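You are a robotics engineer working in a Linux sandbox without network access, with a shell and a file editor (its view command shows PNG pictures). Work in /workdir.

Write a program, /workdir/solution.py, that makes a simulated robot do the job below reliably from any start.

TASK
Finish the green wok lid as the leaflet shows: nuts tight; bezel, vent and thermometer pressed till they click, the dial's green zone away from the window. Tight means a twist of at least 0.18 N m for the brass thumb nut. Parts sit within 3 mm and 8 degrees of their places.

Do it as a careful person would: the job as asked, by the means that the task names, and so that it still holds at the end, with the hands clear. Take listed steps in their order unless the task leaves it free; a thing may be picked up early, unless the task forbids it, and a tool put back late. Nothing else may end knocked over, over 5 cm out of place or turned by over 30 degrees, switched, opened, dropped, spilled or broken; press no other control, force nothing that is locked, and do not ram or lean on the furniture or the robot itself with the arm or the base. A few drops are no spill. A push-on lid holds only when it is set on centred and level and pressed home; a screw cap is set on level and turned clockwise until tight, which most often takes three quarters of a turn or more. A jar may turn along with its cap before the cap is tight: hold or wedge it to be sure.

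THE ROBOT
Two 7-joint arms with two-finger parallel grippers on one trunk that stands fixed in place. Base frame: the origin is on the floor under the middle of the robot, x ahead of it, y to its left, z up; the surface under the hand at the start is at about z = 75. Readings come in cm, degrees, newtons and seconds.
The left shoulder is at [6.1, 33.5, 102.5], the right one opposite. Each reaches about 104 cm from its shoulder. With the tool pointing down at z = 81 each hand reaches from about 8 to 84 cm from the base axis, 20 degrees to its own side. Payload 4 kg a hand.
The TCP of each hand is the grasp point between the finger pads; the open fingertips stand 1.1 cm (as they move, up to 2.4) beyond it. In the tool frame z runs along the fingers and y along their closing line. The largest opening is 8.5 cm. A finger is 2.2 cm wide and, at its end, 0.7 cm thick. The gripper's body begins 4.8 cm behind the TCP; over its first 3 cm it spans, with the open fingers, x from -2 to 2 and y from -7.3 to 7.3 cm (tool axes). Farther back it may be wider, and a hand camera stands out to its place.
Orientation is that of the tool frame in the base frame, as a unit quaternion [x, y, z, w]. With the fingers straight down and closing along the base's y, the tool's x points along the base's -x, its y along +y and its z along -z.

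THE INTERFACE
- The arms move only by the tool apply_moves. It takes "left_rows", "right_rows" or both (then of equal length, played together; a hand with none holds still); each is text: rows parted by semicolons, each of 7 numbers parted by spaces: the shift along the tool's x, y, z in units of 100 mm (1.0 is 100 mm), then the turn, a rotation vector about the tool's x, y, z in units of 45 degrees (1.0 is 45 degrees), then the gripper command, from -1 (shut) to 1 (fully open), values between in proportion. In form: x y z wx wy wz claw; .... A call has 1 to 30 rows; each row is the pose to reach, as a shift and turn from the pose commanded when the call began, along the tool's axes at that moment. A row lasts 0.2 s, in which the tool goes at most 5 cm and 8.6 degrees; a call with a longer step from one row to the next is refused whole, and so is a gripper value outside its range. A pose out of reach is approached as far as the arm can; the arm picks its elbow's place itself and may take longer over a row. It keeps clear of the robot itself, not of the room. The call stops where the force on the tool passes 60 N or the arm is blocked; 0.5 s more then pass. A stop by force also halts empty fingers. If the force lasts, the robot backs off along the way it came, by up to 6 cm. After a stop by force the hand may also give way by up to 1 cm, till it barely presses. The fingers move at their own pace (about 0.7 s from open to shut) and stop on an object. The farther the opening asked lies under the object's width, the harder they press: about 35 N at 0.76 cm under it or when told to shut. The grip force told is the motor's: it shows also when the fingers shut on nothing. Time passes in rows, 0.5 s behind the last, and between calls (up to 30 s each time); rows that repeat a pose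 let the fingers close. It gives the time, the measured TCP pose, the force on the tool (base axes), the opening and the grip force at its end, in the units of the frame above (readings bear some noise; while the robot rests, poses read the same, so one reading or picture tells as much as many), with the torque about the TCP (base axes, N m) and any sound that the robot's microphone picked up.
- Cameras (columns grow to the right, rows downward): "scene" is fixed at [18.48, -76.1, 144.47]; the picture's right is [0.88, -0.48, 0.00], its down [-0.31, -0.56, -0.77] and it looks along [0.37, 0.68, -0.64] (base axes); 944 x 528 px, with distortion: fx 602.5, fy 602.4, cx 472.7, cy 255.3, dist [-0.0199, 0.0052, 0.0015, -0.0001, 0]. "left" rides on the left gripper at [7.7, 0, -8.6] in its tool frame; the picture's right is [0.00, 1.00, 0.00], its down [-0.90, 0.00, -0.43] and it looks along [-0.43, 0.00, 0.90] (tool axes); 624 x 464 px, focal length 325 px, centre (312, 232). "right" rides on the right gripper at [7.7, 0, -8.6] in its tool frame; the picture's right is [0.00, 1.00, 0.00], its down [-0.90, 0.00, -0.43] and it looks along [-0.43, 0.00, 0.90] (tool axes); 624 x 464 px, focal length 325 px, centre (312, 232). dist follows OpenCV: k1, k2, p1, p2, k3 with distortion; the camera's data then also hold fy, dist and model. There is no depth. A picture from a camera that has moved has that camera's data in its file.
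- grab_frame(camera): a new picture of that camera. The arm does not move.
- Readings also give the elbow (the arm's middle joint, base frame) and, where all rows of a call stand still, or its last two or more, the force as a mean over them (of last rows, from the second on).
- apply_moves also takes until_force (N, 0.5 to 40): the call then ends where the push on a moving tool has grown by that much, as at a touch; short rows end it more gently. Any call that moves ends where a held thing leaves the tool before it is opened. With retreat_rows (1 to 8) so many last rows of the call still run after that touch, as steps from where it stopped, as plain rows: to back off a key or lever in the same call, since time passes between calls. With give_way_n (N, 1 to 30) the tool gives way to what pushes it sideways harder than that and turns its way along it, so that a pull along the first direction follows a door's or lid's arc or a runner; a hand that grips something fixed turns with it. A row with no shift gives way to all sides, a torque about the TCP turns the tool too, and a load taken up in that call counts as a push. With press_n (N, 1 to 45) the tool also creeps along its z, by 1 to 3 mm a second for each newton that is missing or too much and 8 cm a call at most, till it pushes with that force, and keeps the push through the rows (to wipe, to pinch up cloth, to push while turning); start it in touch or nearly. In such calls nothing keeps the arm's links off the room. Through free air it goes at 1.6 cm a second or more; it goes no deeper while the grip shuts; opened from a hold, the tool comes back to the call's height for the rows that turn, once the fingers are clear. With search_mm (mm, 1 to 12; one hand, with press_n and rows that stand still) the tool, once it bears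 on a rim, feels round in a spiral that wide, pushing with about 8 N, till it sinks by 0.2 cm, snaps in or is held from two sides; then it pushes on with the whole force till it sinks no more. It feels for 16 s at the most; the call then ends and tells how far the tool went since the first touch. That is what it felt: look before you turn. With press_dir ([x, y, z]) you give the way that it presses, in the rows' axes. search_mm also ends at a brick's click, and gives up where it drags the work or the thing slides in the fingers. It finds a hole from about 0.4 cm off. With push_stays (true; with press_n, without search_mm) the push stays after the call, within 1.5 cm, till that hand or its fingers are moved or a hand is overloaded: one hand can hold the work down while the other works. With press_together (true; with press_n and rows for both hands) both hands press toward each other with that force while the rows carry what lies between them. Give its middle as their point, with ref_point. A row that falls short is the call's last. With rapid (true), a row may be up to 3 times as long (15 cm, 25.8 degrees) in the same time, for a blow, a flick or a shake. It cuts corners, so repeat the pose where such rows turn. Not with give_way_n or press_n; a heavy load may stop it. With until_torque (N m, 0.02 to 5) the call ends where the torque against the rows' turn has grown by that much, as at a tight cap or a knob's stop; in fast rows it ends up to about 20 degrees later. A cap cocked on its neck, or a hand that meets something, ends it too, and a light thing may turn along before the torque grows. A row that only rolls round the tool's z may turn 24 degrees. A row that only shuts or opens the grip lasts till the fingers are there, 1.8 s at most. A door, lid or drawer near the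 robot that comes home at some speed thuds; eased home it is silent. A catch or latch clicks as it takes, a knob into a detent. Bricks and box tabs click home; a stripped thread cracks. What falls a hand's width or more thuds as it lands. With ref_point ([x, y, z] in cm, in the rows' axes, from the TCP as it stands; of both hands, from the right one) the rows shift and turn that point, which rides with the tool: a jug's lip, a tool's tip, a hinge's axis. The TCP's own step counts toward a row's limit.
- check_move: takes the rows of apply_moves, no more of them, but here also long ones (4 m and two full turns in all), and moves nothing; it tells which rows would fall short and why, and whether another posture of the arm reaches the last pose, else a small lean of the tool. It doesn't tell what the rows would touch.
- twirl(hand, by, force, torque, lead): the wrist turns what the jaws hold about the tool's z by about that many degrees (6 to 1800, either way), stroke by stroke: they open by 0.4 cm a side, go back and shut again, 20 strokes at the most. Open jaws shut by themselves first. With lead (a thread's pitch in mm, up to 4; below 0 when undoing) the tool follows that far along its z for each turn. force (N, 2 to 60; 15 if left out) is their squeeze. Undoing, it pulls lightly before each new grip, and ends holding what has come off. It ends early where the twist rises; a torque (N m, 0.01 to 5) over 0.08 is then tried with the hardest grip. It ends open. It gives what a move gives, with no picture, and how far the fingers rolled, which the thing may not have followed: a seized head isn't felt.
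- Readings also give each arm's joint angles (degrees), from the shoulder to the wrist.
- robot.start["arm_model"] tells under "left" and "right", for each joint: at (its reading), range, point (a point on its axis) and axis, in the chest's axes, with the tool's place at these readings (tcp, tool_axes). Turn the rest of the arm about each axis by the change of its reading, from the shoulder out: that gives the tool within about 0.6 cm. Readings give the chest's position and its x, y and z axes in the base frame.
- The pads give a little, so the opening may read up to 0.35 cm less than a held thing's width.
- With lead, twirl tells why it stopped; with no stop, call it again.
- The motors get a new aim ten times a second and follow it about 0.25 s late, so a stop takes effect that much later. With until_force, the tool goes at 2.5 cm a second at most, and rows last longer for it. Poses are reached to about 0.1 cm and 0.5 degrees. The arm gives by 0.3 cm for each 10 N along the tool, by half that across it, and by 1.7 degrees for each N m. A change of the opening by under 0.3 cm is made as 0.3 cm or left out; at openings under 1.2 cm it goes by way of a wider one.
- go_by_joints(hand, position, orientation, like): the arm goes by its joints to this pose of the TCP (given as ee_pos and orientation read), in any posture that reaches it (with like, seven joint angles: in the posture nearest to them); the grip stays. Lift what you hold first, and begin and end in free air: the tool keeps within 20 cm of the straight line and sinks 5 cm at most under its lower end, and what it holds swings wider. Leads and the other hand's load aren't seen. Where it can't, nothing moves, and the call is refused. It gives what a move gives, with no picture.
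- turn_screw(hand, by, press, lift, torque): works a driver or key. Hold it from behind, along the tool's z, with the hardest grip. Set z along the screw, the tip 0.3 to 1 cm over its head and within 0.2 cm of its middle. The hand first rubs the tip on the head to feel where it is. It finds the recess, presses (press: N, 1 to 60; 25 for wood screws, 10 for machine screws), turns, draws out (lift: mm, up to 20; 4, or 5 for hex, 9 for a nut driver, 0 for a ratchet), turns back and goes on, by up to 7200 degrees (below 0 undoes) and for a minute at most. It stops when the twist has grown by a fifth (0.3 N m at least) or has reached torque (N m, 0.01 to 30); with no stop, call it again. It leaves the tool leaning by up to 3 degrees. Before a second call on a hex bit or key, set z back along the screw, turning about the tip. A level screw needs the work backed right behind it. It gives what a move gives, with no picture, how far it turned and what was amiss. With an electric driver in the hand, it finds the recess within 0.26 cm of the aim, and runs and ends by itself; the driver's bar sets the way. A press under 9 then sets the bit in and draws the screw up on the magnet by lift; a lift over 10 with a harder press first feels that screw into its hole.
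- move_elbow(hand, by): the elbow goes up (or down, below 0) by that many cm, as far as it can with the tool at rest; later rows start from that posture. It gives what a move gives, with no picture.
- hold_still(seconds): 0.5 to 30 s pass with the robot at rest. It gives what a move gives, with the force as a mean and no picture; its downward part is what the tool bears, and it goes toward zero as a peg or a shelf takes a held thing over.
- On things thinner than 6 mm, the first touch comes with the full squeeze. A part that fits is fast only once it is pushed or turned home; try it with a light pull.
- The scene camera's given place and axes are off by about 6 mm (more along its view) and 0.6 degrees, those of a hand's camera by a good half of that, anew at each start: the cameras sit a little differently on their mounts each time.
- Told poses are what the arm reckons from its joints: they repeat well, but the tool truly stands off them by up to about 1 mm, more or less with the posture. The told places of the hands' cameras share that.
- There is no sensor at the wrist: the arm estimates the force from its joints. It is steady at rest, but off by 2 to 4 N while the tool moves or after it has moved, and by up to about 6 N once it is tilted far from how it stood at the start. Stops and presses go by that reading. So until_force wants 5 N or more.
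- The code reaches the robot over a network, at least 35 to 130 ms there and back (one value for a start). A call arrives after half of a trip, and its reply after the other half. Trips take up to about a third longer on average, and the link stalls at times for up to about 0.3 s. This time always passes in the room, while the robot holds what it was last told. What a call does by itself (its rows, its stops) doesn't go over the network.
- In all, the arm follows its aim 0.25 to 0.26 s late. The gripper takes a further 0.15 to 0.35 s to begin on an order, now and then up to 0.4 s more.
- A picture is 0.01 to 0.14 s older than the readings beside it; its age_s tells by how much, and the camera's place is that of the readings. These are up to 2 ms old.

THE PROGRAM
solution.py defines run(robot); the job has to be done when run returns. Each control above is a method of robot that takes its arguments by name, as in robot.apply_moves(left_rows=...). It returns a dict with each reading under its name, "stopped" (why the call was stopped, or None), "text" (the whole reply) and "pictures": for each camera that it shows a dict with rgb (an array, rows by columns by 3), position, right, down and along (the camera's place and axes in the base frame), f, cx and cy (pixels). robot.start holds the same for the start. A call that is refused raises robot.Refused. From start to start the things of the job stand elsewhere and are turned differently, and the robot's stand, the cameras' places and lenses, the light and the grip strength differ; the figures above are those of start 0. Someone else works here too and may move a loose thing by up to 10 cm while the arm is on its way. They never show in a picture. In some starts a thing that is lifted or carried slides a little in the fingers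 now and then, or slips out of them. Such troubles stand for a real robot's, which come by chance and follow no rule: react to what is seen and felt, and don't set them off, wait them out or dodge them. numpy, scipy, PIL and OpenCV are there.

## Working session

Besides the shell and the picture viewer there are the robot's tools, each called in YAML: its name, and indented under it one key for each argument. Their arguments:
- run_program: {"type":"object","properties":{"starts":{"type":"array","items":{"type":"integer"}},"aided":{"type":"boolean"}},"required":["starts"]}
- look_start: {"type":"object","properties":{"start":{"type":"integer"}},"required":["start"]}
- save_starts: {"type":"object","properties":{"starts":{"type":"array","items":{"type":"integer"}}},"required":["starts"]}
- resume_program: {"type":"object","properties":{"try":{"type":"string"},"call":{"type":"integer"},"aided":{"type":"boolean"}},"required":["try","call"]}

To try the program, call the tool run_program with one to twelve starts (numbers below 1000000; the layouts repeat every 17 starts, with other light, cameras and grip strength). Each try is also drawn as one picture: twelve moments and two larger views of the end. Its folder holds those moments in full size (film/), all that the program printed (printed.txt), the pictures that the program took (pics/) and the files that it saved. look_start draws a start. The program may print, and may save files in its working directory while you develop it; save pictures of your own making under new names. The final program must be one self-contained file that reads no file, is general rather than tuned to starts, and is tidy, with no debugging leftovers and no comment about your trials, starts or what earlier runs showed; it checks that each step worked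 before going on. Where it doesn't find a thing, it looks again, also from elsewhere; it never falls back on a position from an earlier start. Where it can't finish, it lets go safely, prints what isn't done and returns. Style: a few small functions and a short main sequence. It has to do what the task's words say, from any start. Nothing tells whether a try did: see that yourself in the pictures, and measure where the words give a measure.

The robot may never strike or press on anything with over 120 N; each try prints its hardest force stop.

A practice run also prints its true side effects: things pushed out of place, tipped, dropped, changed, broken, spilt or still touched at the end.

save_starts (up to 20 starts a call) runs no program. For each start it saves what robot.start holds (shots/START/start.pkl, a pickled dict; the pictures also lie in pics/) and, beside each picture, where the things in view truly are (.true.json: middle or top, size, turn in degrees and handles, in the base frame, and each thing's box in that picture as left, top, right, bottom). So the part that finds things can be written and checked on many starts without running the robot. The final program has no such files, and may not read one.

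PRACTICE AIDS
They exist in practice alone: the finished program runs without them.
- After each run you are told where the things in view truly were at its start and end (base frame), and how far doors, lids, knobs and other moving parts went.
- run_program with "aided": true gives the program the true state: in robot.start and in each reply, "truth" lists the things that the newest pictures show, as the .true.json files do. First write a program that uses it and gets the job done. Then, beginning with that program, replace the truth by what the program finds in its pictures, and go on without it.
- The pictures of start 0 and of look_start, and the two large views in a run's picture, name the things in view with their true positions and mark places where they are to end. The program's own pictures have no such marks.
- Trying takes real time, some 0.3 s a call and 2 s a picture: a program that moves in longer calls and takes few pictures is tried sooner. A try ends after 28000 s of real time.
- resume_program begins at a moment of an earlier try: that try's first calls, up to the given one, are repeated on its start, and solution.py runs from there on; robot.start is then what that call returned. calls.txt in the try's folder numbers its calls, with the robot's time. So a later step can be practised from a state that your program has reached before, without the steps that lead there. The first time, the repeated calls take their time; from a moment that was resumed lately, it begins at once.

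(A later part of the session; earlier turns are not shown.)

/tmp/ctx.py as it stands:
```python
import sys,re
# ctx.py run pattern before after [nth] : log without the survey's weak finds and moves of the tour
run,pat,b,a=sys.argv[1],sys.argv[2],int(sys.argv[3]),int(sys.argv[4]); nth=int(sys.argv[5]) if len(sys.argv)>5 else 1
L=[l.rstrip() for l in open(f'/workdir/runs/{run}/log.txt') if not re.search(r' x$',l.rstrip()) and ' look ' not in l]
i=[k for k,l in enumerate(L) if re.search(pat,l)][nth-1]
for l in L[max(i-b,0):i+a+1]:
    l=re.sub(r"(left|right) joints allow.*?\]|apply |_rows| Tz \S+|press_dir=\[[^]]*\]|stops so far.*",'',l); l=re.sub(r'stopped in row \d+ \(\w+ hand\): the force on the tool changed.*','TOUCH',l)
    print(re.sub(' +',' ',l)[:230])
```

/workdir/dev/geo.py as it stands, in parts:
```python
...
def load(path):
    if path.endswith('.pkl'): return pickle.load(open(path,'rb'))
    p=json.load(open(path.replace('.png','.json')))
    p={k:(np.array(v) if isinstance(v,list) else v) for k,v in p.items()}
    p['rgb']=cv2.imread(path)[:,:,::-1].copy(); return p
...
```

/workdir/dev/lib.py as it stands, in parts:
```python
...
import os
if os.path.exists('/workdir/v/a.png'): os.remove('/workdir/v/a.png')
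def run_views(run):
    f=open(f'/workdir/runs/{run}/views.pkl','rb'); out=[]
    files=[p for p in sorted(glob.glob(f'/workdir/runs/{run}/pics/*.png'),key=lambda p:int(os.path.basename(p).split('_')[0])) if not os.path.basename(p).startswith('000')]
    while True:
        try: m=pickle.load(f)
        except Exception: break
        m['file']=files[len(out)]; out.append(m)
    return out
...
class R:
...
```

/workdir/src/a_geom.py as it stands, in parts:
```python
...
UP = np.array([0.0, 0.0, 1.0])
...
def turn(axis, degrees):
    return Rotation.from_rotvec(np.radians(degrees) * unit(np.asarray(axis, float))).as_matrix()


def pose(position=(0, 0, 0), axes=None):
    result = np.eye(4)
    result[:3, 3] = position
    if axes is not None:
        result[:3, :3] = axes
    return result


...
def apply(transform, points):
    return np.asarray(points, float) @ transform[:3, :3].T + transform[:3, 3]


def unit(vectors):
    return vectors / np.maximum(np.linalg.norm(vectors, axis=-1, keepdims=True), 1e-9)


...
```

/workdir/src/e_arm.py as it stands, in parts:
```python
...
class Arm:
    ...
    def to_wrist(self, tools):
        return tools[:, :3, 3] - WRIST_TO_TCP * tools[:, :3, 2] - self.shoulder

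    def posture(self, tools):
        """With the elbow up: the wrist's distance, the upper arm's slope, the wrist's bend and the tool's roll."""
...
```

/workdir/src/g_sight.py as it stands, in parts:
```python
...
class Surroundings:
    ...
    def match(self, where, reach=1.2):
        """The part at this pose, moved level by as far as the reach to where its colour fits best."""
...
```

```bash
cd /workdir; ls runs/024_start119/film | tail -4; python3 -c "
import cv2; print(cv2.imread('runs/024_start119/film.png').shape)"; for n in 1 2 3; do python3 /tmp/ctx.py 024_start115 "SETBACK.*fell short" 6 0 $n | cut -c1-330; echo; done; for n in 1 2; do python3 /tmp/ctx.py 024_start115 "SETBACK.*in the way" 6 0 $n | cut -c1-250; echo; done; for n in 1 2; do python3 /tmp/ctx.py 024_start124 "SETBACK.*fell short" 6 0 $n | cut -c1-330; echo; done
```

```text
08_406s.png
09_587s.png
10_834s.png
11_1053s.png
(1000, 1280, 3)
 #109 t227 right=13 [40.88 5.86 84.6 ] F [ 1. -2. 1.] w8.52/0 q [ 39 42 -16 86 13 54 -73] | 
 #111 t232 right=22 [39.51 9.94 83.61] F [1. 1. 1.] w8.52/0 q [ 48 61 -34 60 43 90 24] | 
scrutinised grommet 1.33 [41.06 6.21 75.49] ax[-39.7 -13.47] h-71.3 tilt 47 True
===== fetch grommet left cost 8.2 from [41.06 6.21 75.49] ax[-39.7 -13.47] h-71.3 held [-0.18 0. 3.37] ax[ 9.95 -0. ] h-90.0 leans 37 10
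 #113 t243 right=23 [ 43.77 -53.54 98.16] F [ 2. -0. 0.] w8.52/0 q [-36 20 -9 94 4 66 -3] | 
 #114 t252 left=29 [39.03 6.18 89.73] F [1. 2. 1.] w3.43/0 q [ 99 105 138 122 -80 102 -176] | left hand out of reach, approached as far as the arm can: row 25 (row 25: joint 7 at its end (1 is at the shoulder); short by 0.6 cm and
SETBACK grommet the left arm did not get through: it fell short

 #141 t344 right=22 [39.35 9.86 83.59] F [ 2. -0. 1.] w8.52/0 q [ 55 57 -15 60 28 85 31] | 
scrutinised grommet 1.36 [41.05 6.21 75.49] ax[-39.21 -14.82] h-69.3 tilt 47 True
===== fetch grommet left cost 6.4 from [41.05 6.21 75.49] ax[-39.21 -14.82] h-69.3 held [-0.18 -0. 3.27] ax[9.95 0. ] h-80.2 leans 37 10
 #143 t354 right=23 [ 43.91 -53.48 98.08] F [-2. 0. -2.] w8.52/0 q [-16 20 16 95 -6 66 7] | 
 #144 t358 left=15 [41.2 26.62 89.63] F [-0. -0. 0.] w3.43/0 q [-10 15 -5 127 -32 35 -98] | 
 #145 t366 left=15 [39.11 7.44 89.63] F [-0. 2. 1.] w3.43/0 q [ 92 108 146 127 -83 111 -176] | left hand out of reach, approached as far as the arm can: row 11 (row 11: joint 7 at its end (1 is at the shoulder); short by 1.9 cm an
SETBACK grommet the left arm did not get through: it fell short

 #225 t612 left=1 [39.25 5.51 77.91] F [1. 2. 2.] w2.40/33 q [ 86 47 30 123 -120 -19 -142] | 
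 #226 t614 left=3 [39.25 5.58 81.84] F [0. 2. 1.] w2.40/32 q [ 85 40 27 123 -126 -25 -133] | 
held grommet met 0.54 best 0 0.00 moved [-0.06 0. -0.2 ] [ 0.11 -2.75 0.02] w 2.4
route seat cost 1.5 drop 0.23 lean 13
 #228 t619 left=25 [64.25 -1.64 91.43] F [-1. 1. 1.] w2.40/33 q [ 27 50 -7 55 -175 -65 -175] | left hand out of reach, approached as far as the arm can: row 23 (row 23: joint 5, 7 at its end (1 is at the shoulder); short by 1.4 cm
 #229 t620 left=2 [64.27 -1.61 91.43] F [-1. 0. 1.] w2.40/32 q [ 27 50 -7 55 -175 -65 -175] | left hand out of reach, approached as far as the arm can: row 1 (row 1: joint 5, 7 at its end (1 is at the shoulder); short by 1.0 cm an
SETBACK grommet the left arm did not get through: it fell short

 #169 t446 left=1 [39.17 5.5 80.52] F [1. 2. 1.] w3.40/0 q [ 102 118 131 123 -90 101 -175] | left hand out of reach, approached as far as the arm can: row 1 (row 1: the arm would meet the robot's body; short by 0.6 cm and 0.0 degr
 #170 t447 left=3 [39.18 5.51 80.52] F [1. 1. 1.] w3.40/0 q [ 102 118 131 123 -90 101 -175] | left hand out of reach, approached as far as the arm can: row 1 (row 1: the arm would meet the robot's body; short by 0.6 cm and 1.0 deg
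 #171 t448 left=1 [39.18 5.51 80.52] F [1. 1. 2.] w3.40/0 q [ 102 118 131 123 -90 101 -175] | left hand out of reach, approached as far as the arm can: row 1 (row 1: the arm would meet the robot's body; short by 0.6 cm and 1.0 deg
 #172 t448 left=3 [39.18 5.51 80.52] F [1. 1. 1.] w3.40/0 q [ 102 118 131 123 -90 101 -175] | left hand out of reach, approached as far as the arm can: row 1 (row 1: the arm would meet the robot's body; short by 0.6 cm and 1.0 deg
 #173 t449 left=1 [39.18 5.51 80.52] F [1. 1. 2.] w3.40/0 q [ 102 118 131 123 -90 101 -175] | left hand out of reach, approached as far as the arm can: row 1 (row 1: the arm would meet the robot's body; short by 0.6 cm and 1.0 deg
 #174 t450 left=9 until_force=7 [39.18 5.51 80.52] F [1. 1. 1.] w3.40/0 q [ 102 118 131 123 -90 101 -175] | left hand out of reach, approached as far as the arm can: row 2 (row 2: the arm would meet the robot's body; short by 0.6 
SETBACK grommet something is in the way of the grommet

 #195 t527 left=27 [39.15 5.63 85.8 ] F [0. 2. 1.] w3.43/0 q [ 106 103 124 123 -81 88 -168] | left hand out of reach, approached as far as the arm can: row 25 (row 25: the arm would meet the robot's body; short by 1.1 cm and 0.0 d
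 #196 t529 left=2 [39.09 5.53 82.47] F [1. 2. 1.] w3.43/0 q [ 102 114 130 124 -88 99 -170] | 
sighted 1.29 [ 0.2 0.04 -0.07] [41.3 6.18 75.4 ] ax[-40.87 -11. ] h-75.0
 #198 t530 left=4 [39.18 5.58 80.18] F [0. 2. 1.] w3.43/0 q [ 102 120 132 124 -91 102 -175] | left hand out of reach, approached as far as the arm can: row 2 (row 2: the arm would meet the robot's body; short by 0.3 cm and 0.0 deg
 #199 t531 left=3 [39.28 5.55 80.08] F [1. 2. 2.] w3.43/0 q [ 102 120 132 124 -91 102 -175] | 
 #200 t532 left=8 until_force=7 [39.28 5.54 80.08] F [1. 2. 2.] w3.43/0 q [ 102 120 132 124 -91 102 -175] | left hand out of reach, approached as far as the arm can: row 2 (row 2: the arm would meet the robot's body; short by 0.6 
SETBACK grommet something is in the way of the grommet

 #308 t801 right=9 [ 43.92 -11.01 83.71] F [ 1. 4. -2.] w8.52/0 q [ 20 46 0 85 -15 72 -28] | 
 #310 t806 right=22 [39.86 -9.48 84.79] F [1. 2. 1.] w8.52/0 q [ 16 32 -26 109 20 44 52] | 
scrutinised nut 1.23 [ 40.93 -10.21 76.26] ax[-56.88 -6.96] h-83.0 tilt 90 True
===== fetch nut left cost 70.7 from [ 40.93 -10.21 76.26] ax[-56.88 -6.96] h-83.0 held [-0.96 0. 2.6 ] ax[43.89 0. ] h-90.0 leans 40 50
 #312 t816 right=22 [ 44.14 -53.49 97.98] F [ 1. 3. -1.] w8.52/0 q [-21 20 10 94 -4 66 4] | 
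 #313 t826 left=27 [39.03 -5.77 89.32] F [-0. 2. 1.] w3.51/0 q [ 108 98 126 114 -88 89 -171] | left hand out of reach, approached as far as the arm can: row 22 (row 22: the arm can't take that pose from this posture; short by 1.8 
SETBACK nut the left arm did not get through: it fell short

 #331 t859 right=9 [ 64. -33.02 100.97] F [ 4. 1. -3.] w8.52/0 q [-5 23 -7 91 4 42 -4] | 
survey lid 0.64 [65.93 7.6 74.98] ax[-0.02 0.01] h-94.0 board 0.65 [65.35 34.51 74.99] ax[-0. 0.] h-0.0
 nut 1.29 [ 40.89 -10.36 76.24] ax[-57.26 2.25] h-92.2 sure
===== fetch nut left cost 70.7 from [ 40.89 -10.36 76.24] ax[-57.26 2.25] h-92.2 held [-0.96 0. 2.6 ] ax[43.89 0. ] h-90.0 leans 40 50
 #333 t880 right=11 [ 44.17 -53.54 97.99] F [ 2. 2. -1.] w8.52/0 q [-26 20 4 94 -2 65 2] | 
 #334 t891 left=26 [39.02 -7.44 89.68] F [-1. 2. 1.] w3.48/0 q [ 107 99 127 114 -92 91 -168] | left hand out of reach, approached as far as the arm can: row 22 (row 22: the arm would meet the robot's body; short by 2.9 cm and 7.0 
SETBACK nut the left arm did not get through: it fell short
```

View /workdir/runs/024_start119/film.png

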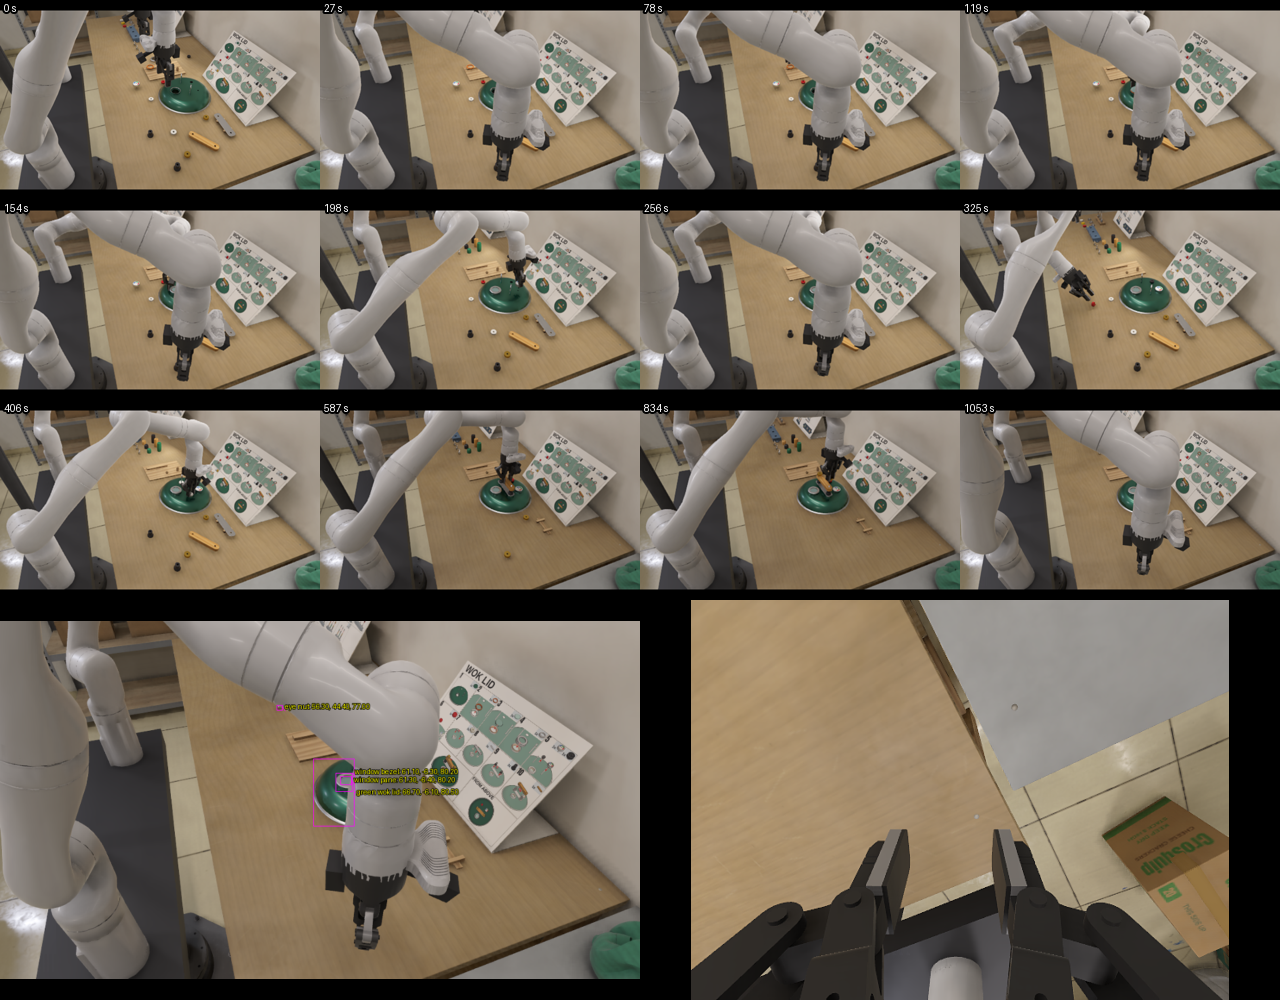

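```bash
cd /workdir; cat > dev/ends.py <<'E'
"""ends.py RUNPREFIX : last hand-camera picture of each try"""
import sys,glob,os,cv2,numpy as np
tiles=[]
for d in sorted(glob.glob(f'/workdir/runs/{sys.argv[1]}_start*'),key=lambda d:int(d.split('start')[1])):
    fs=sorted(glob.glob(d+'/pics/*.png'),key=lambda p:int(os.path.basename(p).split('_')[0]))
    im=cv2.imread(fs[-1]); im=np.uint8(255*(im/255)**0.75); im=cv2.resize(im,None,fx=.72,fy=.72,interpolation=cv2.INTER_AREA)
    cv2.putText(im,d.split('start')[1],(5,22),0,.7,(0,255,255),2); tiles.append(im)
while len(tiles)%3: tiles.append(tiles[0]*0)
cv2.imwrite('/workdir/v/a.png',np.vstack([np.hstack(tiles[i:i+3]) for i in range(0,len(tiles),3)]))
E
python3 dev/ends.py 024
cat > /tmp/swivel.py <<'E'
exec(open('/workdir/dev/lib.py').read())
import re
st=load('/workdir/runs/024_start115/start.pkl'); chest=pose(st['chest position'],np.transpose(st['chest axes']))
arms={s:Arm(R(st),s) for s in('left','right')}
def fk(side,q):
    m=st['arm_model'][side]; T=np.eye(4); pts=[]
    for at,p,a,v in zip(m['at'],m['point'],m['axis'],q):
        pts.append(apply(chest@T,p)); T=T@pose(p)@pose(axes=turn(a,v-at))@pose(-np.array(p))
    return chest@T@pose(m['tcp'],np.transpose(m['tool_axes'])),np.array(pts)
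print(st['arm_model']['left']['range'])
rows=[]
for f in sorted(glob.glob('/workdir/runs/0[12][0-9]_start*/log.txt')):
    prev={}
    for l in open(f):
        m=re.match(r'  #(\d+) t\d+ apply (left|right)_rows=(\d+).* q \[(.*?)\] \|(.*)',l)
        if not m: continue
        side=m.group(2); q=np.array(m.group(4).split(),float); T,P=fk(side,q); a=arms[side]
        w=a.to_wrist(T[None])[0]; al=unit(w); e=P[3]-a.shoulder; up=unit(UP-al*al[2]); sw=np.degrees(np.arctan2(e@np.cross(al,up),e@up))*a.sign
        po=[x[0] for x in a.posture(T[None])]
        rows.append((f.split('/')[-2],int(m.group(1)),side,sw,prev.get(side,0),w*[1,a.sign,1],po,q,'out of reach' in m.group(5),P[3][2])); prev[side]=sw
pickle.dump(rows,open('/tmp/sw.pkl','wb'))
print(len(rows))
for r in rows:
    if abs(r[3])>60 and abs(r[4])<60: print(r[0],r[1],r[2][0],'sw %.0f from %.0f'%r[3:5],'w',r[5].round(0),'reach/slope/bend/roll',np.round(r[6]),r[7].astype(int),'SHORT'*r[8],'elb z %.0f'%r[9])
E
python3 /tmp/swivel.py
```

```text
[[-175.0, 175.0], [-126.0, 126.0], [-175.0, 175.0], [2.0, 145.0], [-175.0, 175.0], [-117.0, 117.0], [-175.0, 175.0]]
21381
010_start2 240 l sw -62 from -34 w [ 50. -38.  13.] reach/slope/bend/roll [ 65.  55.  55. 116.] [ 15  69 -67  57  85  81  96]  elb z 118
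011_start0 270 r sw 63 from 49 w [ 39. -35.  30.] reach/slope/bend/roll [60. 31. 78. 42.] [ 78  50  85  73 -51  97  -5]  elb z 129
011_start0 276 r sw 63 from 54 w [ 63. -15.  14.] reach/slope/bend/roll [ 66.  56.  62. 109.] [ 35  68  70  54 -85  88 -90]  elb z 118
011_start4 165 l sw -66 from -45 w [ 49. -40.  12.] reach/slope/bend/roll [ 65.  55.  55. 114.] [ 16  71 -71  57  89  83  94]  elb z 117
011_start4 189 l sw -66 from -43 w [ 49. -40.  12.] reach/slope/bend/roll [ 65.  55.  55. 115.] [ 16  71 -71  57  88  83  94]  elb z 117
011_start4 213 l sw -67 from -45 w [ 49. -40.  13.] reach/slope/bend/roll [ 65.  55.  55. 114.] [ 16  71 -72  57  90  84  94]  elb z 117
011_start4 237 l sw -67 from -47 w [ 50. -40.  13.] reach/slope/bend/roll [ 65.  55.  56. 115.] [ 16  71 -72  56  90  84  95]  elb z 117
015_start34 189 l sw 110 from -7 w [ 22. -44.  14.] reach/slope/bend/roll [51. 36. 39. 97.] [ 101   88  117   96  -88   88 -176] SHORT elb z 103
016_start53 103 r sw -68 from -15 w [ 55. -37.   1.] reach/slope/bend/roll [  66.   67.   55. -102.] [ 13  82 -69  53  27  44  61]  elb z 109
016_start53 124 r sw -73 from -11 w [ 56. -37.  -0.] reach/slope/bend/roll [  67.   70.   59. -102.] [ 14  85 -73  48  31  50  64]  elb z 107
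016_start53 144 r sw -76 from -19 w [ 58. -38.  -0.] reach/slope/bend/roll [ 69.  74.  66. -99.] [ 17  87 -75  39  30  59  70]  elb z 105
016_start53 164 r sw -74 from -21 w [ 55. -37.  -0.] reach/slope/bend/roll [  66.   68.   55. -102.] [ 13  85 -74  52  34  46  58]  elb z 107
016_start53 184 r sw -77 from -16 w [ 54. -37.  -0.] reach/slope/bend/roll [  66.   67.   53. -103.] [ 12  86 -77  54  40  45  54]  elb z 106
016_start62 327 r sw -75 from -35 w [ 55. -34.  -1.] reach/slope/bend/roll [  65.   67.   86. -133.] [  9  86 -75  56  29  81  95]  elb z 106
016_start62 347 r sw -64 from -26 w [ 57. -38.  -2.] reach/slope/bend/roll [  69.   74.   97. -133.] [ 18  84 -63  42  18  92 109]  elb z 107
017_start68 153 r sw -74 from -33 w [ 60. -36.  -2.] reach/slope/bend/roll [  70.   77.   97. -125.] [ 17  88 -73  35  25  92 102]  elb z 105
017_start68 254 l sw -82 from -25 w [ 59. -33.  -2.] reach/slope/bend/roll [ 68.  72. 103. 146.] [ 10  90 -81  46  37 104 111]  elb z 103
017_start68 272 l sw -76 from -40 w [ 70. -12.   9.] reach/slope/bend/roll [72. 72. 84. 93.] [  0  81 -76  24  29  81  77]  elb z 110
017_start68 633 l sw -100 from -17 w [ 54. -42.  -5.] reach/slope/bend/roll [ 69.  76.  63. 108.] [ 21  98 -98  42  48  54  66]  elb z 97
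017_start68 651 r sw 112 from -1 w [ 18. -41.  11.] reach/slope/bend/roll [ 46.  35.  39. -68.] [ 107   93  117  107  -88   78 -175] SHORT elb z 100
017_start68 676 r sw 104 from 50 w [ 18. -42.  11.] reach/slope/bend/roll [ 46.  35.  39. -68.] [ 109   88  111  106  -85   70 -175] SHORT elb z 103
017_start68 701 r sw 103 from 48 w [ 18. -40.  11.] reach/slope/bend/roll [ 45.  34.  39. -67.] [ 109   87  111  108  -84   70 -175] SHORT elb z 104
017_start69 119 l sw -62 from -12 w [62. -9.  3.] reach/slope/bend/roll [ 63.  60.  57. 104.] [-16  76 -65  63  31  51  60]  elb z 113
017_start70 217 l sw -64 from -40 w [ 51. -38.  12.] reach/slope/bend/roll [ 65.  55.  55. 116.] [ 14  70 -69  57  87  82  96]  elb z 117
017_start70 241 l sw -68 from -47 w [ 51. -38.  12.] reach/slope/bend/roll [ 65.  55.  55. 116.] [ 14  72 -73  56  90  84  96]  elb z 116
017_start70 247 l sw -61 from -56 w [41. 10. 30.] reach/slope/bend/roll [52. 18. 71. 15.] [-60  47 -90  90  47  90 -29]  elb z 132
017_start70 265 l sw -69 from -52 w [ 50. -39.  12.] reach/slope/bend/roll [ 64.  54.  54. 116.] [ 14  72 -74  58  91  84  95]  elb z 116
017_start70 542 l sw -65 from -29 w [ 61. -26.  22.] reach/slope/bend/roll [ 70.  56.  87. 111.] [  8  66 -69  37  60  98  92]  elb z 120
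017_start70 547 l sw -61 from -45 w [ 61. -26.  20.] reach/slope/bend/roll [69. 56. 84. 53.] [  7  66 -66  40  57  94  33]  elb z 120
017_start72 241 l sw -73 from -13 w [58.  8.  0.] reach/slope/bend/roll [ 58.  59.  67. 130.] [-37  82 -74  74  28  55  77]  elb z 109
017_start72 266 r sw -71 from -35 w [ 68. -15.   8.] reach/slope/bend/roll [ 70.  69.  77. -96.] [ -1  80 -72  33  22  71  75]  elb z 110
017_start73 271 r sw 62 from 45 w [ 62. -27.  13.] reach/slope/bend/roll [ 69.  61.  62. 122.] [  42   70   68   45  -84   82 -105]  elb z 116
017_start73 294 r sw 60 from 46 w [ 62. -28.  12.] reach/slope/bend/roll [ 69.  62.  62. 122.] [  42   70   66   45  -83   82 -105]  elb z 116
017_start73 357 r sw 61 from 49 w [ 40. -30.  30.] reach/slope/bend/roll [58. 28. 76. 37.] [ 76  48  86  79 -49  95   2]  elb z 130
017_start73 363 r sw 64 from 52 w [ 61. -28.  13.] reach/slope/bend/roll [ 69.  62.  61. 121.] [  43   71   70   45  -87   83 -104]  elb z 116
017_start73 450 r sw 70 from 48 w [ 49. -13.  11.] reach/slope/bend/roll [52. 40. 47. 95.] [ 54  67  83  94 -68  82 -43]  elb z 118
017_start73 485 l sw -69 from -37 w [ 42. -38.  12.] reach/slope/bend/roll [58. 46. 57. 98.] [ 11  69 -77  77  66  82  56]  elb z 118
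017_start73 508 r sw 60 from 59 w [40. -2. 30.] reach/slope/bend/roll [50. 15. 69.  4.] [ 56  43  98  98 -43  90  44]  elb z 133
017_start73 519 l sw -60 from -58 w [ 60. -22.  19.] reach/slope/bend/roll [67. 53. 78. -4.] [  0  65 -66  49  56  90 -28]  elb z 121
017_start73 548 l sw -60 from -40 w [ 43. -38.  15.] reach/slope/bend/roll [59. 44. 62. 80.] [ 12  63 -70  74  79  94  56]  elb z 122
017_start73 552 l sw -71 from -59 w [ 55. -26.  18.] reach/slope/bend/roll [63. 48. 69. 85.] [ -1  68 -79  62  66  91  51]  elb z 119
017_start73 586 r sw 61 from 52 w [38. 20. 27.] reach/slope/bend/roll [51. 20. 66.  0.] [ 20  47  92  95 -47  88  47]  elb z 131
017_start73 587 l sw -61 from -41 w [ 33. -53.  18.] reach/slope/bend/roll [65. 50. 73. 32.] [ 35  64 -68  58  56  87   3] SHORT elb z 121
017_start73 601 r sw 69 from 57 w [ 41. -18.  30.] reach/slope/bend/roll [53. 20. 72. 23.] [ 70  50  99  90 -50  97  26]  elb z 129
017_start75 367 l sw -61 from -27 w [ 63. -25.  13.] reach/slope/bend/roll [69. 62. 77. 93.] [  6  72 -64  41  59  88  73]  elb z 116
017_start75 626 r sw -60 from -59 w [70. -6. 10.] reach/slope/bend/roll [ 71.  68.  78. -85.] [ -7  76 -61  32  49  84  68]  elb z 113
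017_start77 475 r sw 81 from 41 w [ 56. -32.  21.] reach/slope/bend/roll [68. 52. 78. 24.] [  53   69   89   50  106 -100 -175]  elb z 117
017_start78 212 r sw -61 from -26 w [ 56. -31.  -6.] reach/slope/bend/roll [  65.   71.   92. -137.] [  8  84 -60  57   7  80 108]  elb z 107
017_start79 210 r sw -70 from -36 w [ 49. -47.   5.] reach/slope/bend/roll [  68.   66.   78. -113.] [ 26  80 -71  46  39  79  84]  elb z 110
017_start81 378 r sw -64 from -36 w [ 69. -10.  16.] reach/slope/bend/roll [  72.   66.  101. -113.] [ -2  73 -65  26  29 100  98]  elb z 115
017_start81 439 r sw -88 from -41 w [ 53. -44.  -2.] reach/slope/bend/roll [  69.   74.   81. -116.] [ 22  92 -87  42  40  77  83]  elb z 102
017_start81 486 l sw -71 from -53 w [ 62. -23.  16.] reach/slope/bend/roll [68. 58. 76. 86.] [  2  72 -75  43  48  82  58]  elb z 116
017_start81 517 r sw -60 from -46 w [ 66. -12.  10.] reach/slope/bend/roll [  68.   62.   65. -137.] [ -7  73 -63  45  68  80 116]  elb z 115
017_start81 523 r sw -61 from -59 w [ 66. -12.   9.] reach/slope/bend/roll [  68.   63.   64. -138.] [ -7  74 -63  45  68  79 117]  elb z 115
017_start82 126 l sw -60 from -11 w [67. -4.  5.] reach/slope/bend/roll [ 67.  65.  83. 114.] [-14  77 -62  47  24  81  88]  elb z 112
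017_start82 265 l sw -74 from -35 w [ 65. -19.  10.] reach/slope/bend/roll [68. 63. 66. 94.] [ -2  78 -76  44  30  60  62]  elb z 112
017_start84 801 l sw -84 from -29 w [40. 22. -5.] reach/slope/bend/roll [ 46.  54.  59. 144.] [-69  91 -80 102  56  26  32]  elb z 102
018_start100 144 r sw -69 from -30 w [ 55. -40.  -2.] reach/slope/bend/roll [  68.   72.   88. -126.] [ 18  85 -68  46  21  81  98]  elb z 107
018_start100 246 r sw -73 from -37 w [ 70. -12.   8.] reach/slope/bend/roll [  72.   72.   94. -105.] [ -1  81 -73  26  22  89  89]  elb z 110
018_start87 73 r sw -61 from -24 w [53.  7. -5.] reach/slope/bend/roll [  54.   60.   68. -143.] [-38  79 -62  85   2  42  97]  elb z 111
018_start89 111 l sw -78 from -25 w [68.  3.  4.] reach/slope/bend/roll [ 68.  68.  75. 107.] [-20  84 -78  42  38  74  76]  elb z 107
018_start89 221 r sw 117 from -5 w [ 15. -38.  12.] reach/slope/bend/roll [ 42.  29.  29. -75.] [ 109   94  123  114  -96   88 -156] SHORT elb z 99
018_start89 263 r sw -68 from -34 w [69. -8. 10.] reach/slope/bend/roll [ 70.  66.  80. -99.] [ -8  77 -69  36  19  74  77]  elb z 113
020_start97 63 l sw -63 from -5 w [67.  1.  9.] reach/slope/bend/roll [ 68.  63.  88. 113.] [-18  75 -65  44  11  80  89]  elb z 114
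024_start115 114 l sw 135 from -3 w [ 15. -33.  12.] reach/slope/bend/roll [38. 26. 44. 52.] [  99  105  138  122  -80  102 -176] SHORT elb z 91
024_start115 145 l sw 143 from -2 w [ 15. -29.  12.] reach/slope/bend/roll [35. 23. 39. 41.] [  92  108  146  127  -83  111 -176] SHORT elb z 89
024_start115 166 l sw 134 from -5 w [ 16. -34.   5.] reach/slope/bend/roll [38. 36. 40. 48.] [ 102  113  130  123  -87   99 -173]  elb z 86
024_start115 195 l sw 123 from -4 w [ 15. -33.   8.] reach/slope/bend/roll [38. 32. 42. 56.] [ 106  103  124  123  -81   88 -168] SHORT elb z 93
024_start118 170 r sw -69 from -35 w [ 67. -13.   8.] reach/slope/bend/roll [  69.   65.   82. -107.] [ -6  78 -71  42  20  75  81]  elb z 112
024_start119 156 r sw -73 from -36 w [69. -8.  9.] reach/slope/bend/roll [ 70.  67.  78. -97.] [ -8  79 -74  36  27  73  73]  elb z 111
024_start124 313 l sw 122 from 2 w [ 14. -38.  12.] reach/slope/bend/roll [42. 30. 39. 65.] [ 108   98  126  114  -88   89 -171] SHORT elb z 96
024_start124 334 l sw 123 from -5 w [ 15. -38.  11.] reach/slope/bend/roll [42. 31. 36. 66.] [ 107   99  127  114  -92   91 -168] SHORT elb z 95
```

```bash
cd /workdir; python3 dev/ends.py 024; cp v/a.png v/ends.png
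```

```text
(no output)
```

View /workdir/v/ends.png

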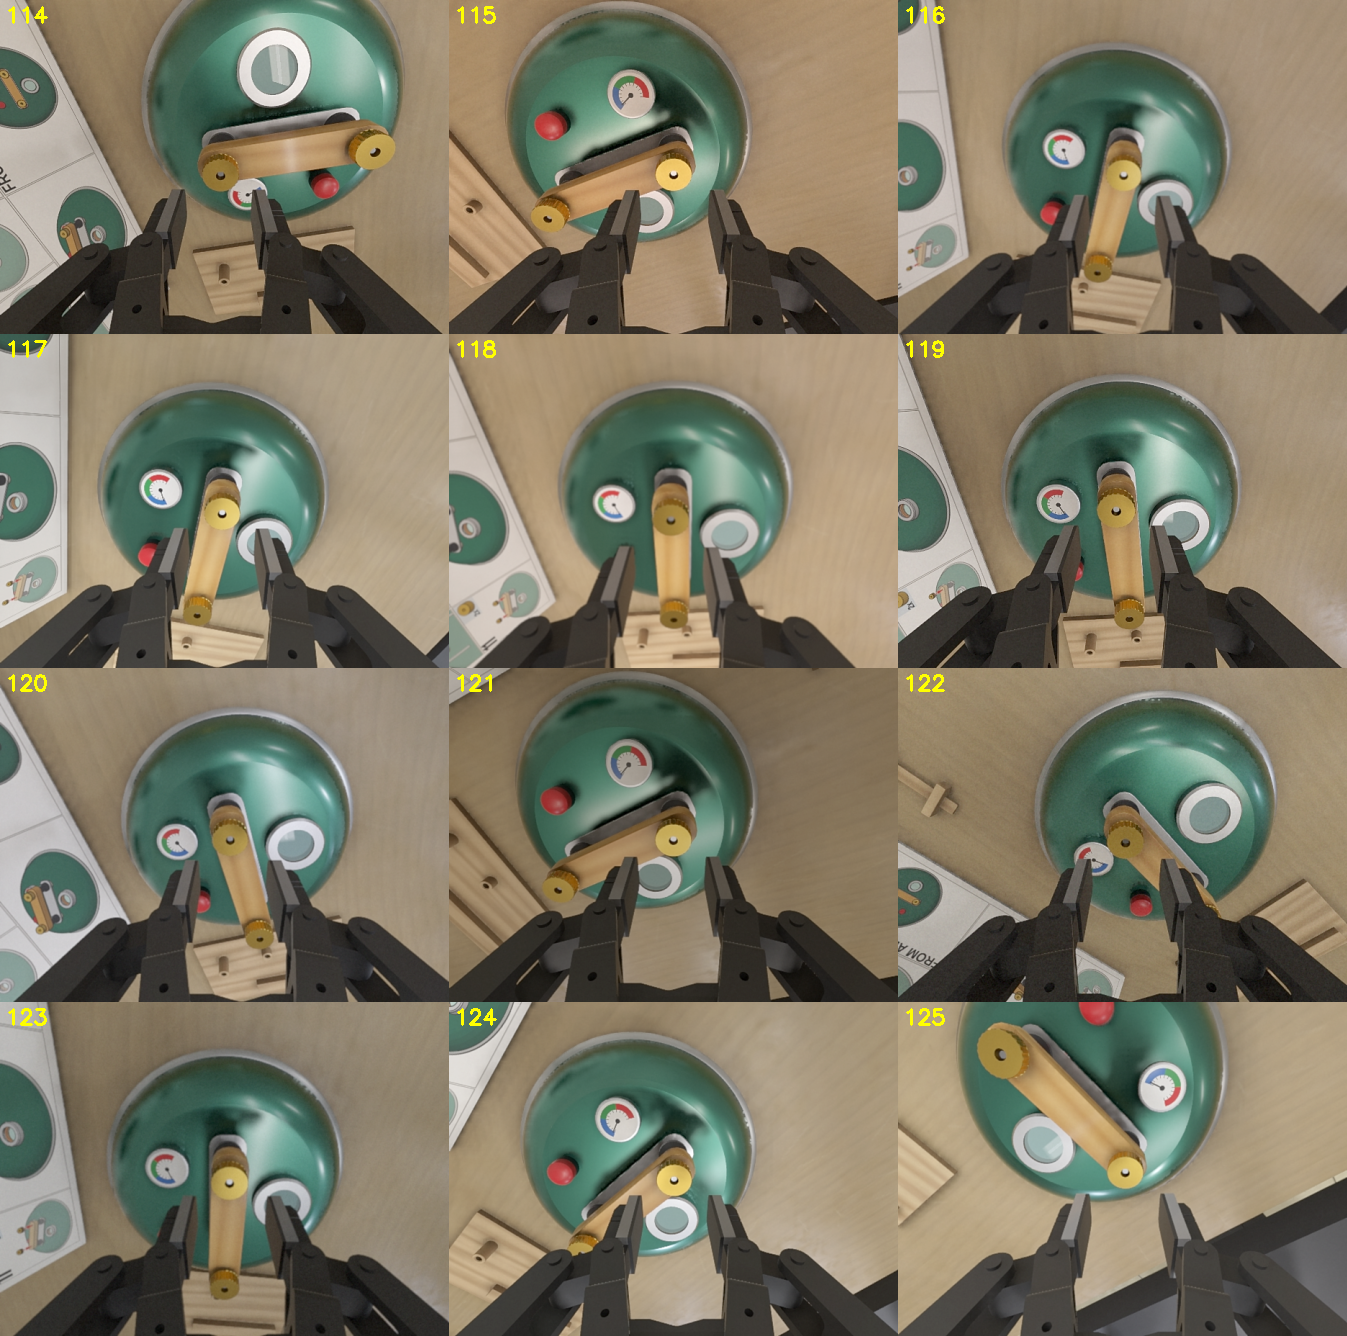

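```bash
cd /workdir; ls; cat build.sh; wc -l src/*; cat src/e_arm.py
```

```text
__pycache__
build.sh
dev
lg
lgx
pics
runs
shots
solution.py
src
src_old2
src_old3
src_old4
start0
v
#!/bin/bash
# build.sh [dev files...] : without arguments builds the final program
cd /workdir
if [ $# -eq 0 ]; then cat src/[a-z]_*.py | grep -v '#D$' > solution.py; else cat src/[a-z]_*.py "$@" > solution.py; fi
python3 -m py_compile solution.py && wc -l solution.py
   89 src/a_geom.py
  235 src/b_shapes.py
  183 src/c_camera.py
   53 src/d_room.py
  179 src/e_arm.py
  180 src/f_plan.py
  203 src/g_sight.py
  146 src/h_bench.py
  435 src/i_work.py
 1703 total


# ---------------------------------------------------------------- the arms

UPPER_ARM, FOREARM, WRIST_TO_TCP = 42.1, 31.4, 30.95
EASY_REACH, FULL_REACH = 72.0, 73.2
STIFFNESS = 12.0    # newtons for each cm that the hand is held back
TRAVEL_HEIGHT = TABLE + STUD_TOP + 1.5
HOME_JOINTS = [-32, 20, -5, 94, 2, 66, 0]


def between(start, goal, swing, stride=4.5):
    """Poses from one to the other, the tool swinging by so many degrees about the vertical."""
    rest = Rotation.from_matrix(start[:3, :3].T @ turn(UP, -swing) @ goal[:3, :3]).as_rotvec()
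    way = goal[:3, 3] - start[:3, 3]
    count = int(max(np.linalg.norm(way) / stride, np.hypot(swing, np.degrees(np.linalg.norm(rest))) / 7.5)) + 1
    return np.array([pose(start[:3, 3] + share * way,
                          turn(UP, share * swing) @ start[:3, :3] @ Rotation.from_rotvec(share * rest).as_matrix())
                     for share in np.arange(1, count + 1) / count])


class Arm:
    def __init__(self, robot, side):
        self.robot, self.side, self.readings = robot, side, robot.start
        self.sign = 1 if side == 'left' else -1
        chest = pose(robot.start['chest position'], np.transpose(robot.start['chest axes']))
        self.shoulder = apply(chest, robot.start['arm_model'][side]['point'][1])
        self.width = FULL_OPENING
        self.mount = calibrate(robot.start['pictures'][side], self.opening)[0]
        self.load, self.locked = None, 0

    def reading(self, name):
        return np.array(self.readings[f'{self.side}_{name}'], float)

    @property
    def tool(self):
        return pose(self.reading('ee_pos'), Rotation.from_quat(self.reading('orientation')).as_matrix())

    @property
    def opening(self):
        return float(self.reading('opening'))

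    def look(self):
        picture = self.robot.grab_frame(camera=self.side)['pictures'][self.side]
        held = [Thing(self.load.name, self.tool @ self.load.held)] if self.load else []
        return View(picture, self.tool, self.mount, self.opening, held)

    def to_wrist(self, tools):
        return tools[:, :3, 3] - WRIST_TO_TCP * tools[:, :3, 2] - self.shoulder

    def posture(self, tools):
        """With the elbow up: the wrist's distance, the upper arm's slope, the wrist's bend and the tool's roll."""
        wrist = self.to_wrist(tools)
        reach, along = np.linalg.norm(wrist, axis=1, keepdims=True), unit(wrist)
        foot = (UPPER_ARM ** 2 - FOREARM ** 2 + reach ** 2) / (2 * reach)
        elbow = foot * along + np.sqrt(np.maximum(UPPER_ARM ** 2 - foot ** 2, 0)) * unit(UP - along * along[:, 2:])
        hinge = np.cross(wrist - elbow, tools[:, :3, 2])
        roll = np.degrees(np.arctan2(*[np.sum(hinge * -tools[:, :3, axis], axis=1) for axis in (0, 1)]))
        slope = angle_between(elbow, UP) * np.sign(np.sum(elbow[:, :2] * wrist[:, :2], axis=1))
        return reach[:, 0], slope, angle_between(wrist - elbow, tools[:, :3, 2]), roll

    def strain(self, tools):
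        """How awkward these poses are for the arm; infinite where it can't take them."""
        reach, slope, bend, roll = self.posture(tools)
        toward_other_arm = -self.sign * tools[:, 1, 3]
        limits = [(reach, 69, FULL_REACH), (-reach, -38, -28), (-slope, -22, -6), (-bend, -35, -18), (bend, 100, 112),
                  (np.abs(roll), 100, 150), (toward_other_arm, 20, 28)]
        shares = np.array([np.maximum(value - easy, 0) / (most - easy) for value, easy, most in limits])
        return np.where(shares.max(axis=0) > 1, np.inf, 4 * (shares ** 2).sum(axis=0))

    def within_reach(self, tools):
        """The poses, drawn toward the shoulder where they are too far from it."""
        wrist, tools = self.to_wrist(tools), tools.copy()
        excess = np.hypot(*wrist[:, :2].T) - np.sqrt(EASY_REACH ** 2 - wrist[:, 2] ** 2)
        tools[:, :2, 3] -= np.maximum(excess, 0)[:, None] * unit(wrist[:, :2])
        return tools

    def call(self, control, **arguments):
        """Runs a control, counts the parts that it hears click in or out, and tells why it stopped."""
        try:
            self.readings = getattr(self.robot, control)(**arguments)
        except self.robot.Refused as refusal:
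            self.readings = self.robot.hold_still(seconds=0.5)
            raise Setback(f'{control} was refused: {refusal}') from refusal
        heard = self.readings['text'].partition('heard:')[2].partition('\n')[0]
        self.locked += heard.count('snap') - heard.count('pop')
        if self.load and self.opening < self.load.width - 0.55:
            name, self.load = self.load.name, None
            raise Setback(f'the {name} has left the fingers')
        return self.readings['stopped']

    def play(self, tools, **options):
        """Moves through up to 30 poses. Tells why it stopped."""
        steps = inverse(self.tool) @ tools
        rows = np.c_[steps[:, :3, 3] / 10, Rotation.from_matrix(steps[:, :3, :3]).as_rotvec(degrees=True) / 45,
                     np.full(len(steps), np.clip(2 * self.width / FULL_OPENING - 1, -1, 1))]
        text = ';'.join(' '.join(f'{value:.5f}' for value in row) for row in rows)
        return self.call('apply_moves', **{f'{self.side}_rows': text}, **options)

    def follow(self, tools):
        """Moves through poses in free air."""
        for leg in np.array_split(tools, len(tools) // 30 + 1):
            stopped = self.play(leg)
            if (not stopped or 'left the tool' in stopped) and 0.5 < np.linalg.norm((self.tool - leg[-1])[:3, 3]) < 5:
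                stopped = self.play(between(self.tool, leg[-1], 0, 2))
            if stopped or np.linalg.norm((self.tool - leg[-1])[:3, 3]) > 1:
                raise Setback(f'the {self.side} arm did not get through: {stopped or "it fell short"}')

    def settle(self, goal):
        """Goes to a pose nearby, and corrects what is left over."""
        for _ in range(3):
            self.follow(np.concatenate([between(self.tool, goal, 0, 1.5), [goal] * 2]))
            if distance(self.tool, goal) < 0.07:
                break

    def lower(self, by, force=7, stride=0.3):
        """Goes straight down until it has gone so far or touches."""
        self.play(between(self.tool, shifted(self.tool, -by * UP), 0, max(stride, by / 29)), until_force=force)

    def push(self, by, force):
        """Pushes something down that may give by so much."""
        self.lower(by + 0.4 + force / STIFFNESS, force, 0.1)

    def rise(self, by):
        self.follow(self.within_reach(between(self.tool, shifted(self.tool, by * UP), 0, 2)))

    def open_to(self, width):
        self.width = np.clip(width, 0, FULL_OPENING)
        self.play(np.array([self.tool]))

    def twirl(self, by, torque):
        """Screws on what is between the fingers, and ends with them open. Tells why it stopped."""
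        try:
            stopped = self.call('twirl', hand=self.side, by=by, force=15, torque=torque, lead=1.0)
        except Setback:
            self.open_to(self.opening + CLEARANCE)
            raise
        self.width = self.opening
        return stopped

    def swing_to(self, goal):
        """The way across to a pose, swinging to the side that keeps the wrist's roll within its range."""
        def final_roll(way):
            rolls = np.r_[self.sign * self.reading('joint angles')[6], self.posture(way)[3]]
            return abs(np.unwrap(rolls, period=360)[-1])

        swing = wrapped(tool_yaw(goal) - tool_yaw(self.tool))
        ways = [between(self.tool, goal, angle, 4) for angle in (swing, swing - np.copysign(360, swing))]
        return ways[1] if final_roll(ways[0]) > 180 > final_roll(ways[1]) else ways[0]

    def travel(self, goal, relief):
        """Goes up as far as the things on the way ask for, across, and down to a pose."""
        start, way = self.tool, self.swing_to(goal)
        points = hand_points(round(max(self.width, self.opening), 1))
        if self.load:
            points = np.vstack([points, apply(self.load.held, self.load.shape.points)])
        lowest = (way[:, 2, :3] @ points.T).min(axis=1)
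        clear = way[:, 2, 3] + relief.lift_needed(self.within_reach(way), points)[:, -1]
        way[:, 2, 3] = np.maximum(way[:, 2, 3], max(clear.max(), TRAVEL_HEIGHT - lowest.min()))
        top = shifted(start, max(way[0, 2, 3] - start[2, 3], 0) * UP)
        way = np.concatenate([between(start, top, 0, 3), way, between(way[-1], goal, 0, 3), [goal]])
        self.follow(self.within_reach(way))

    @property
    def home(self):
        x, y, _ = self.shoulder
        return pose([x + 38, y + 20 * self.sign, TABLE + 23], tool_axes(180 + 28 * self.sign))

    def park(self, relief):
        """Goes home, and there into the posture that the plans count on."""
        if distance(self.tool, self.home) > 3:
            with contextlib.suppress(Setback):
                self.travel(self.home, relief)
        if distance(self.tool, self.home) > 3 or np.abs(self.reading('joint angles') - HOME_JOINTS).max() > 45:
            self.go_home_by_joints()

    def go_home_by_joints(self):
        self.call('go_by_joints', hand=self.side, position=self.home[:3, 3].tolist(), like=HOME_JOINTS,
                  orientation=Rotation.from_matrix(self.home[:3, :3]).as_quat().tolist())
```

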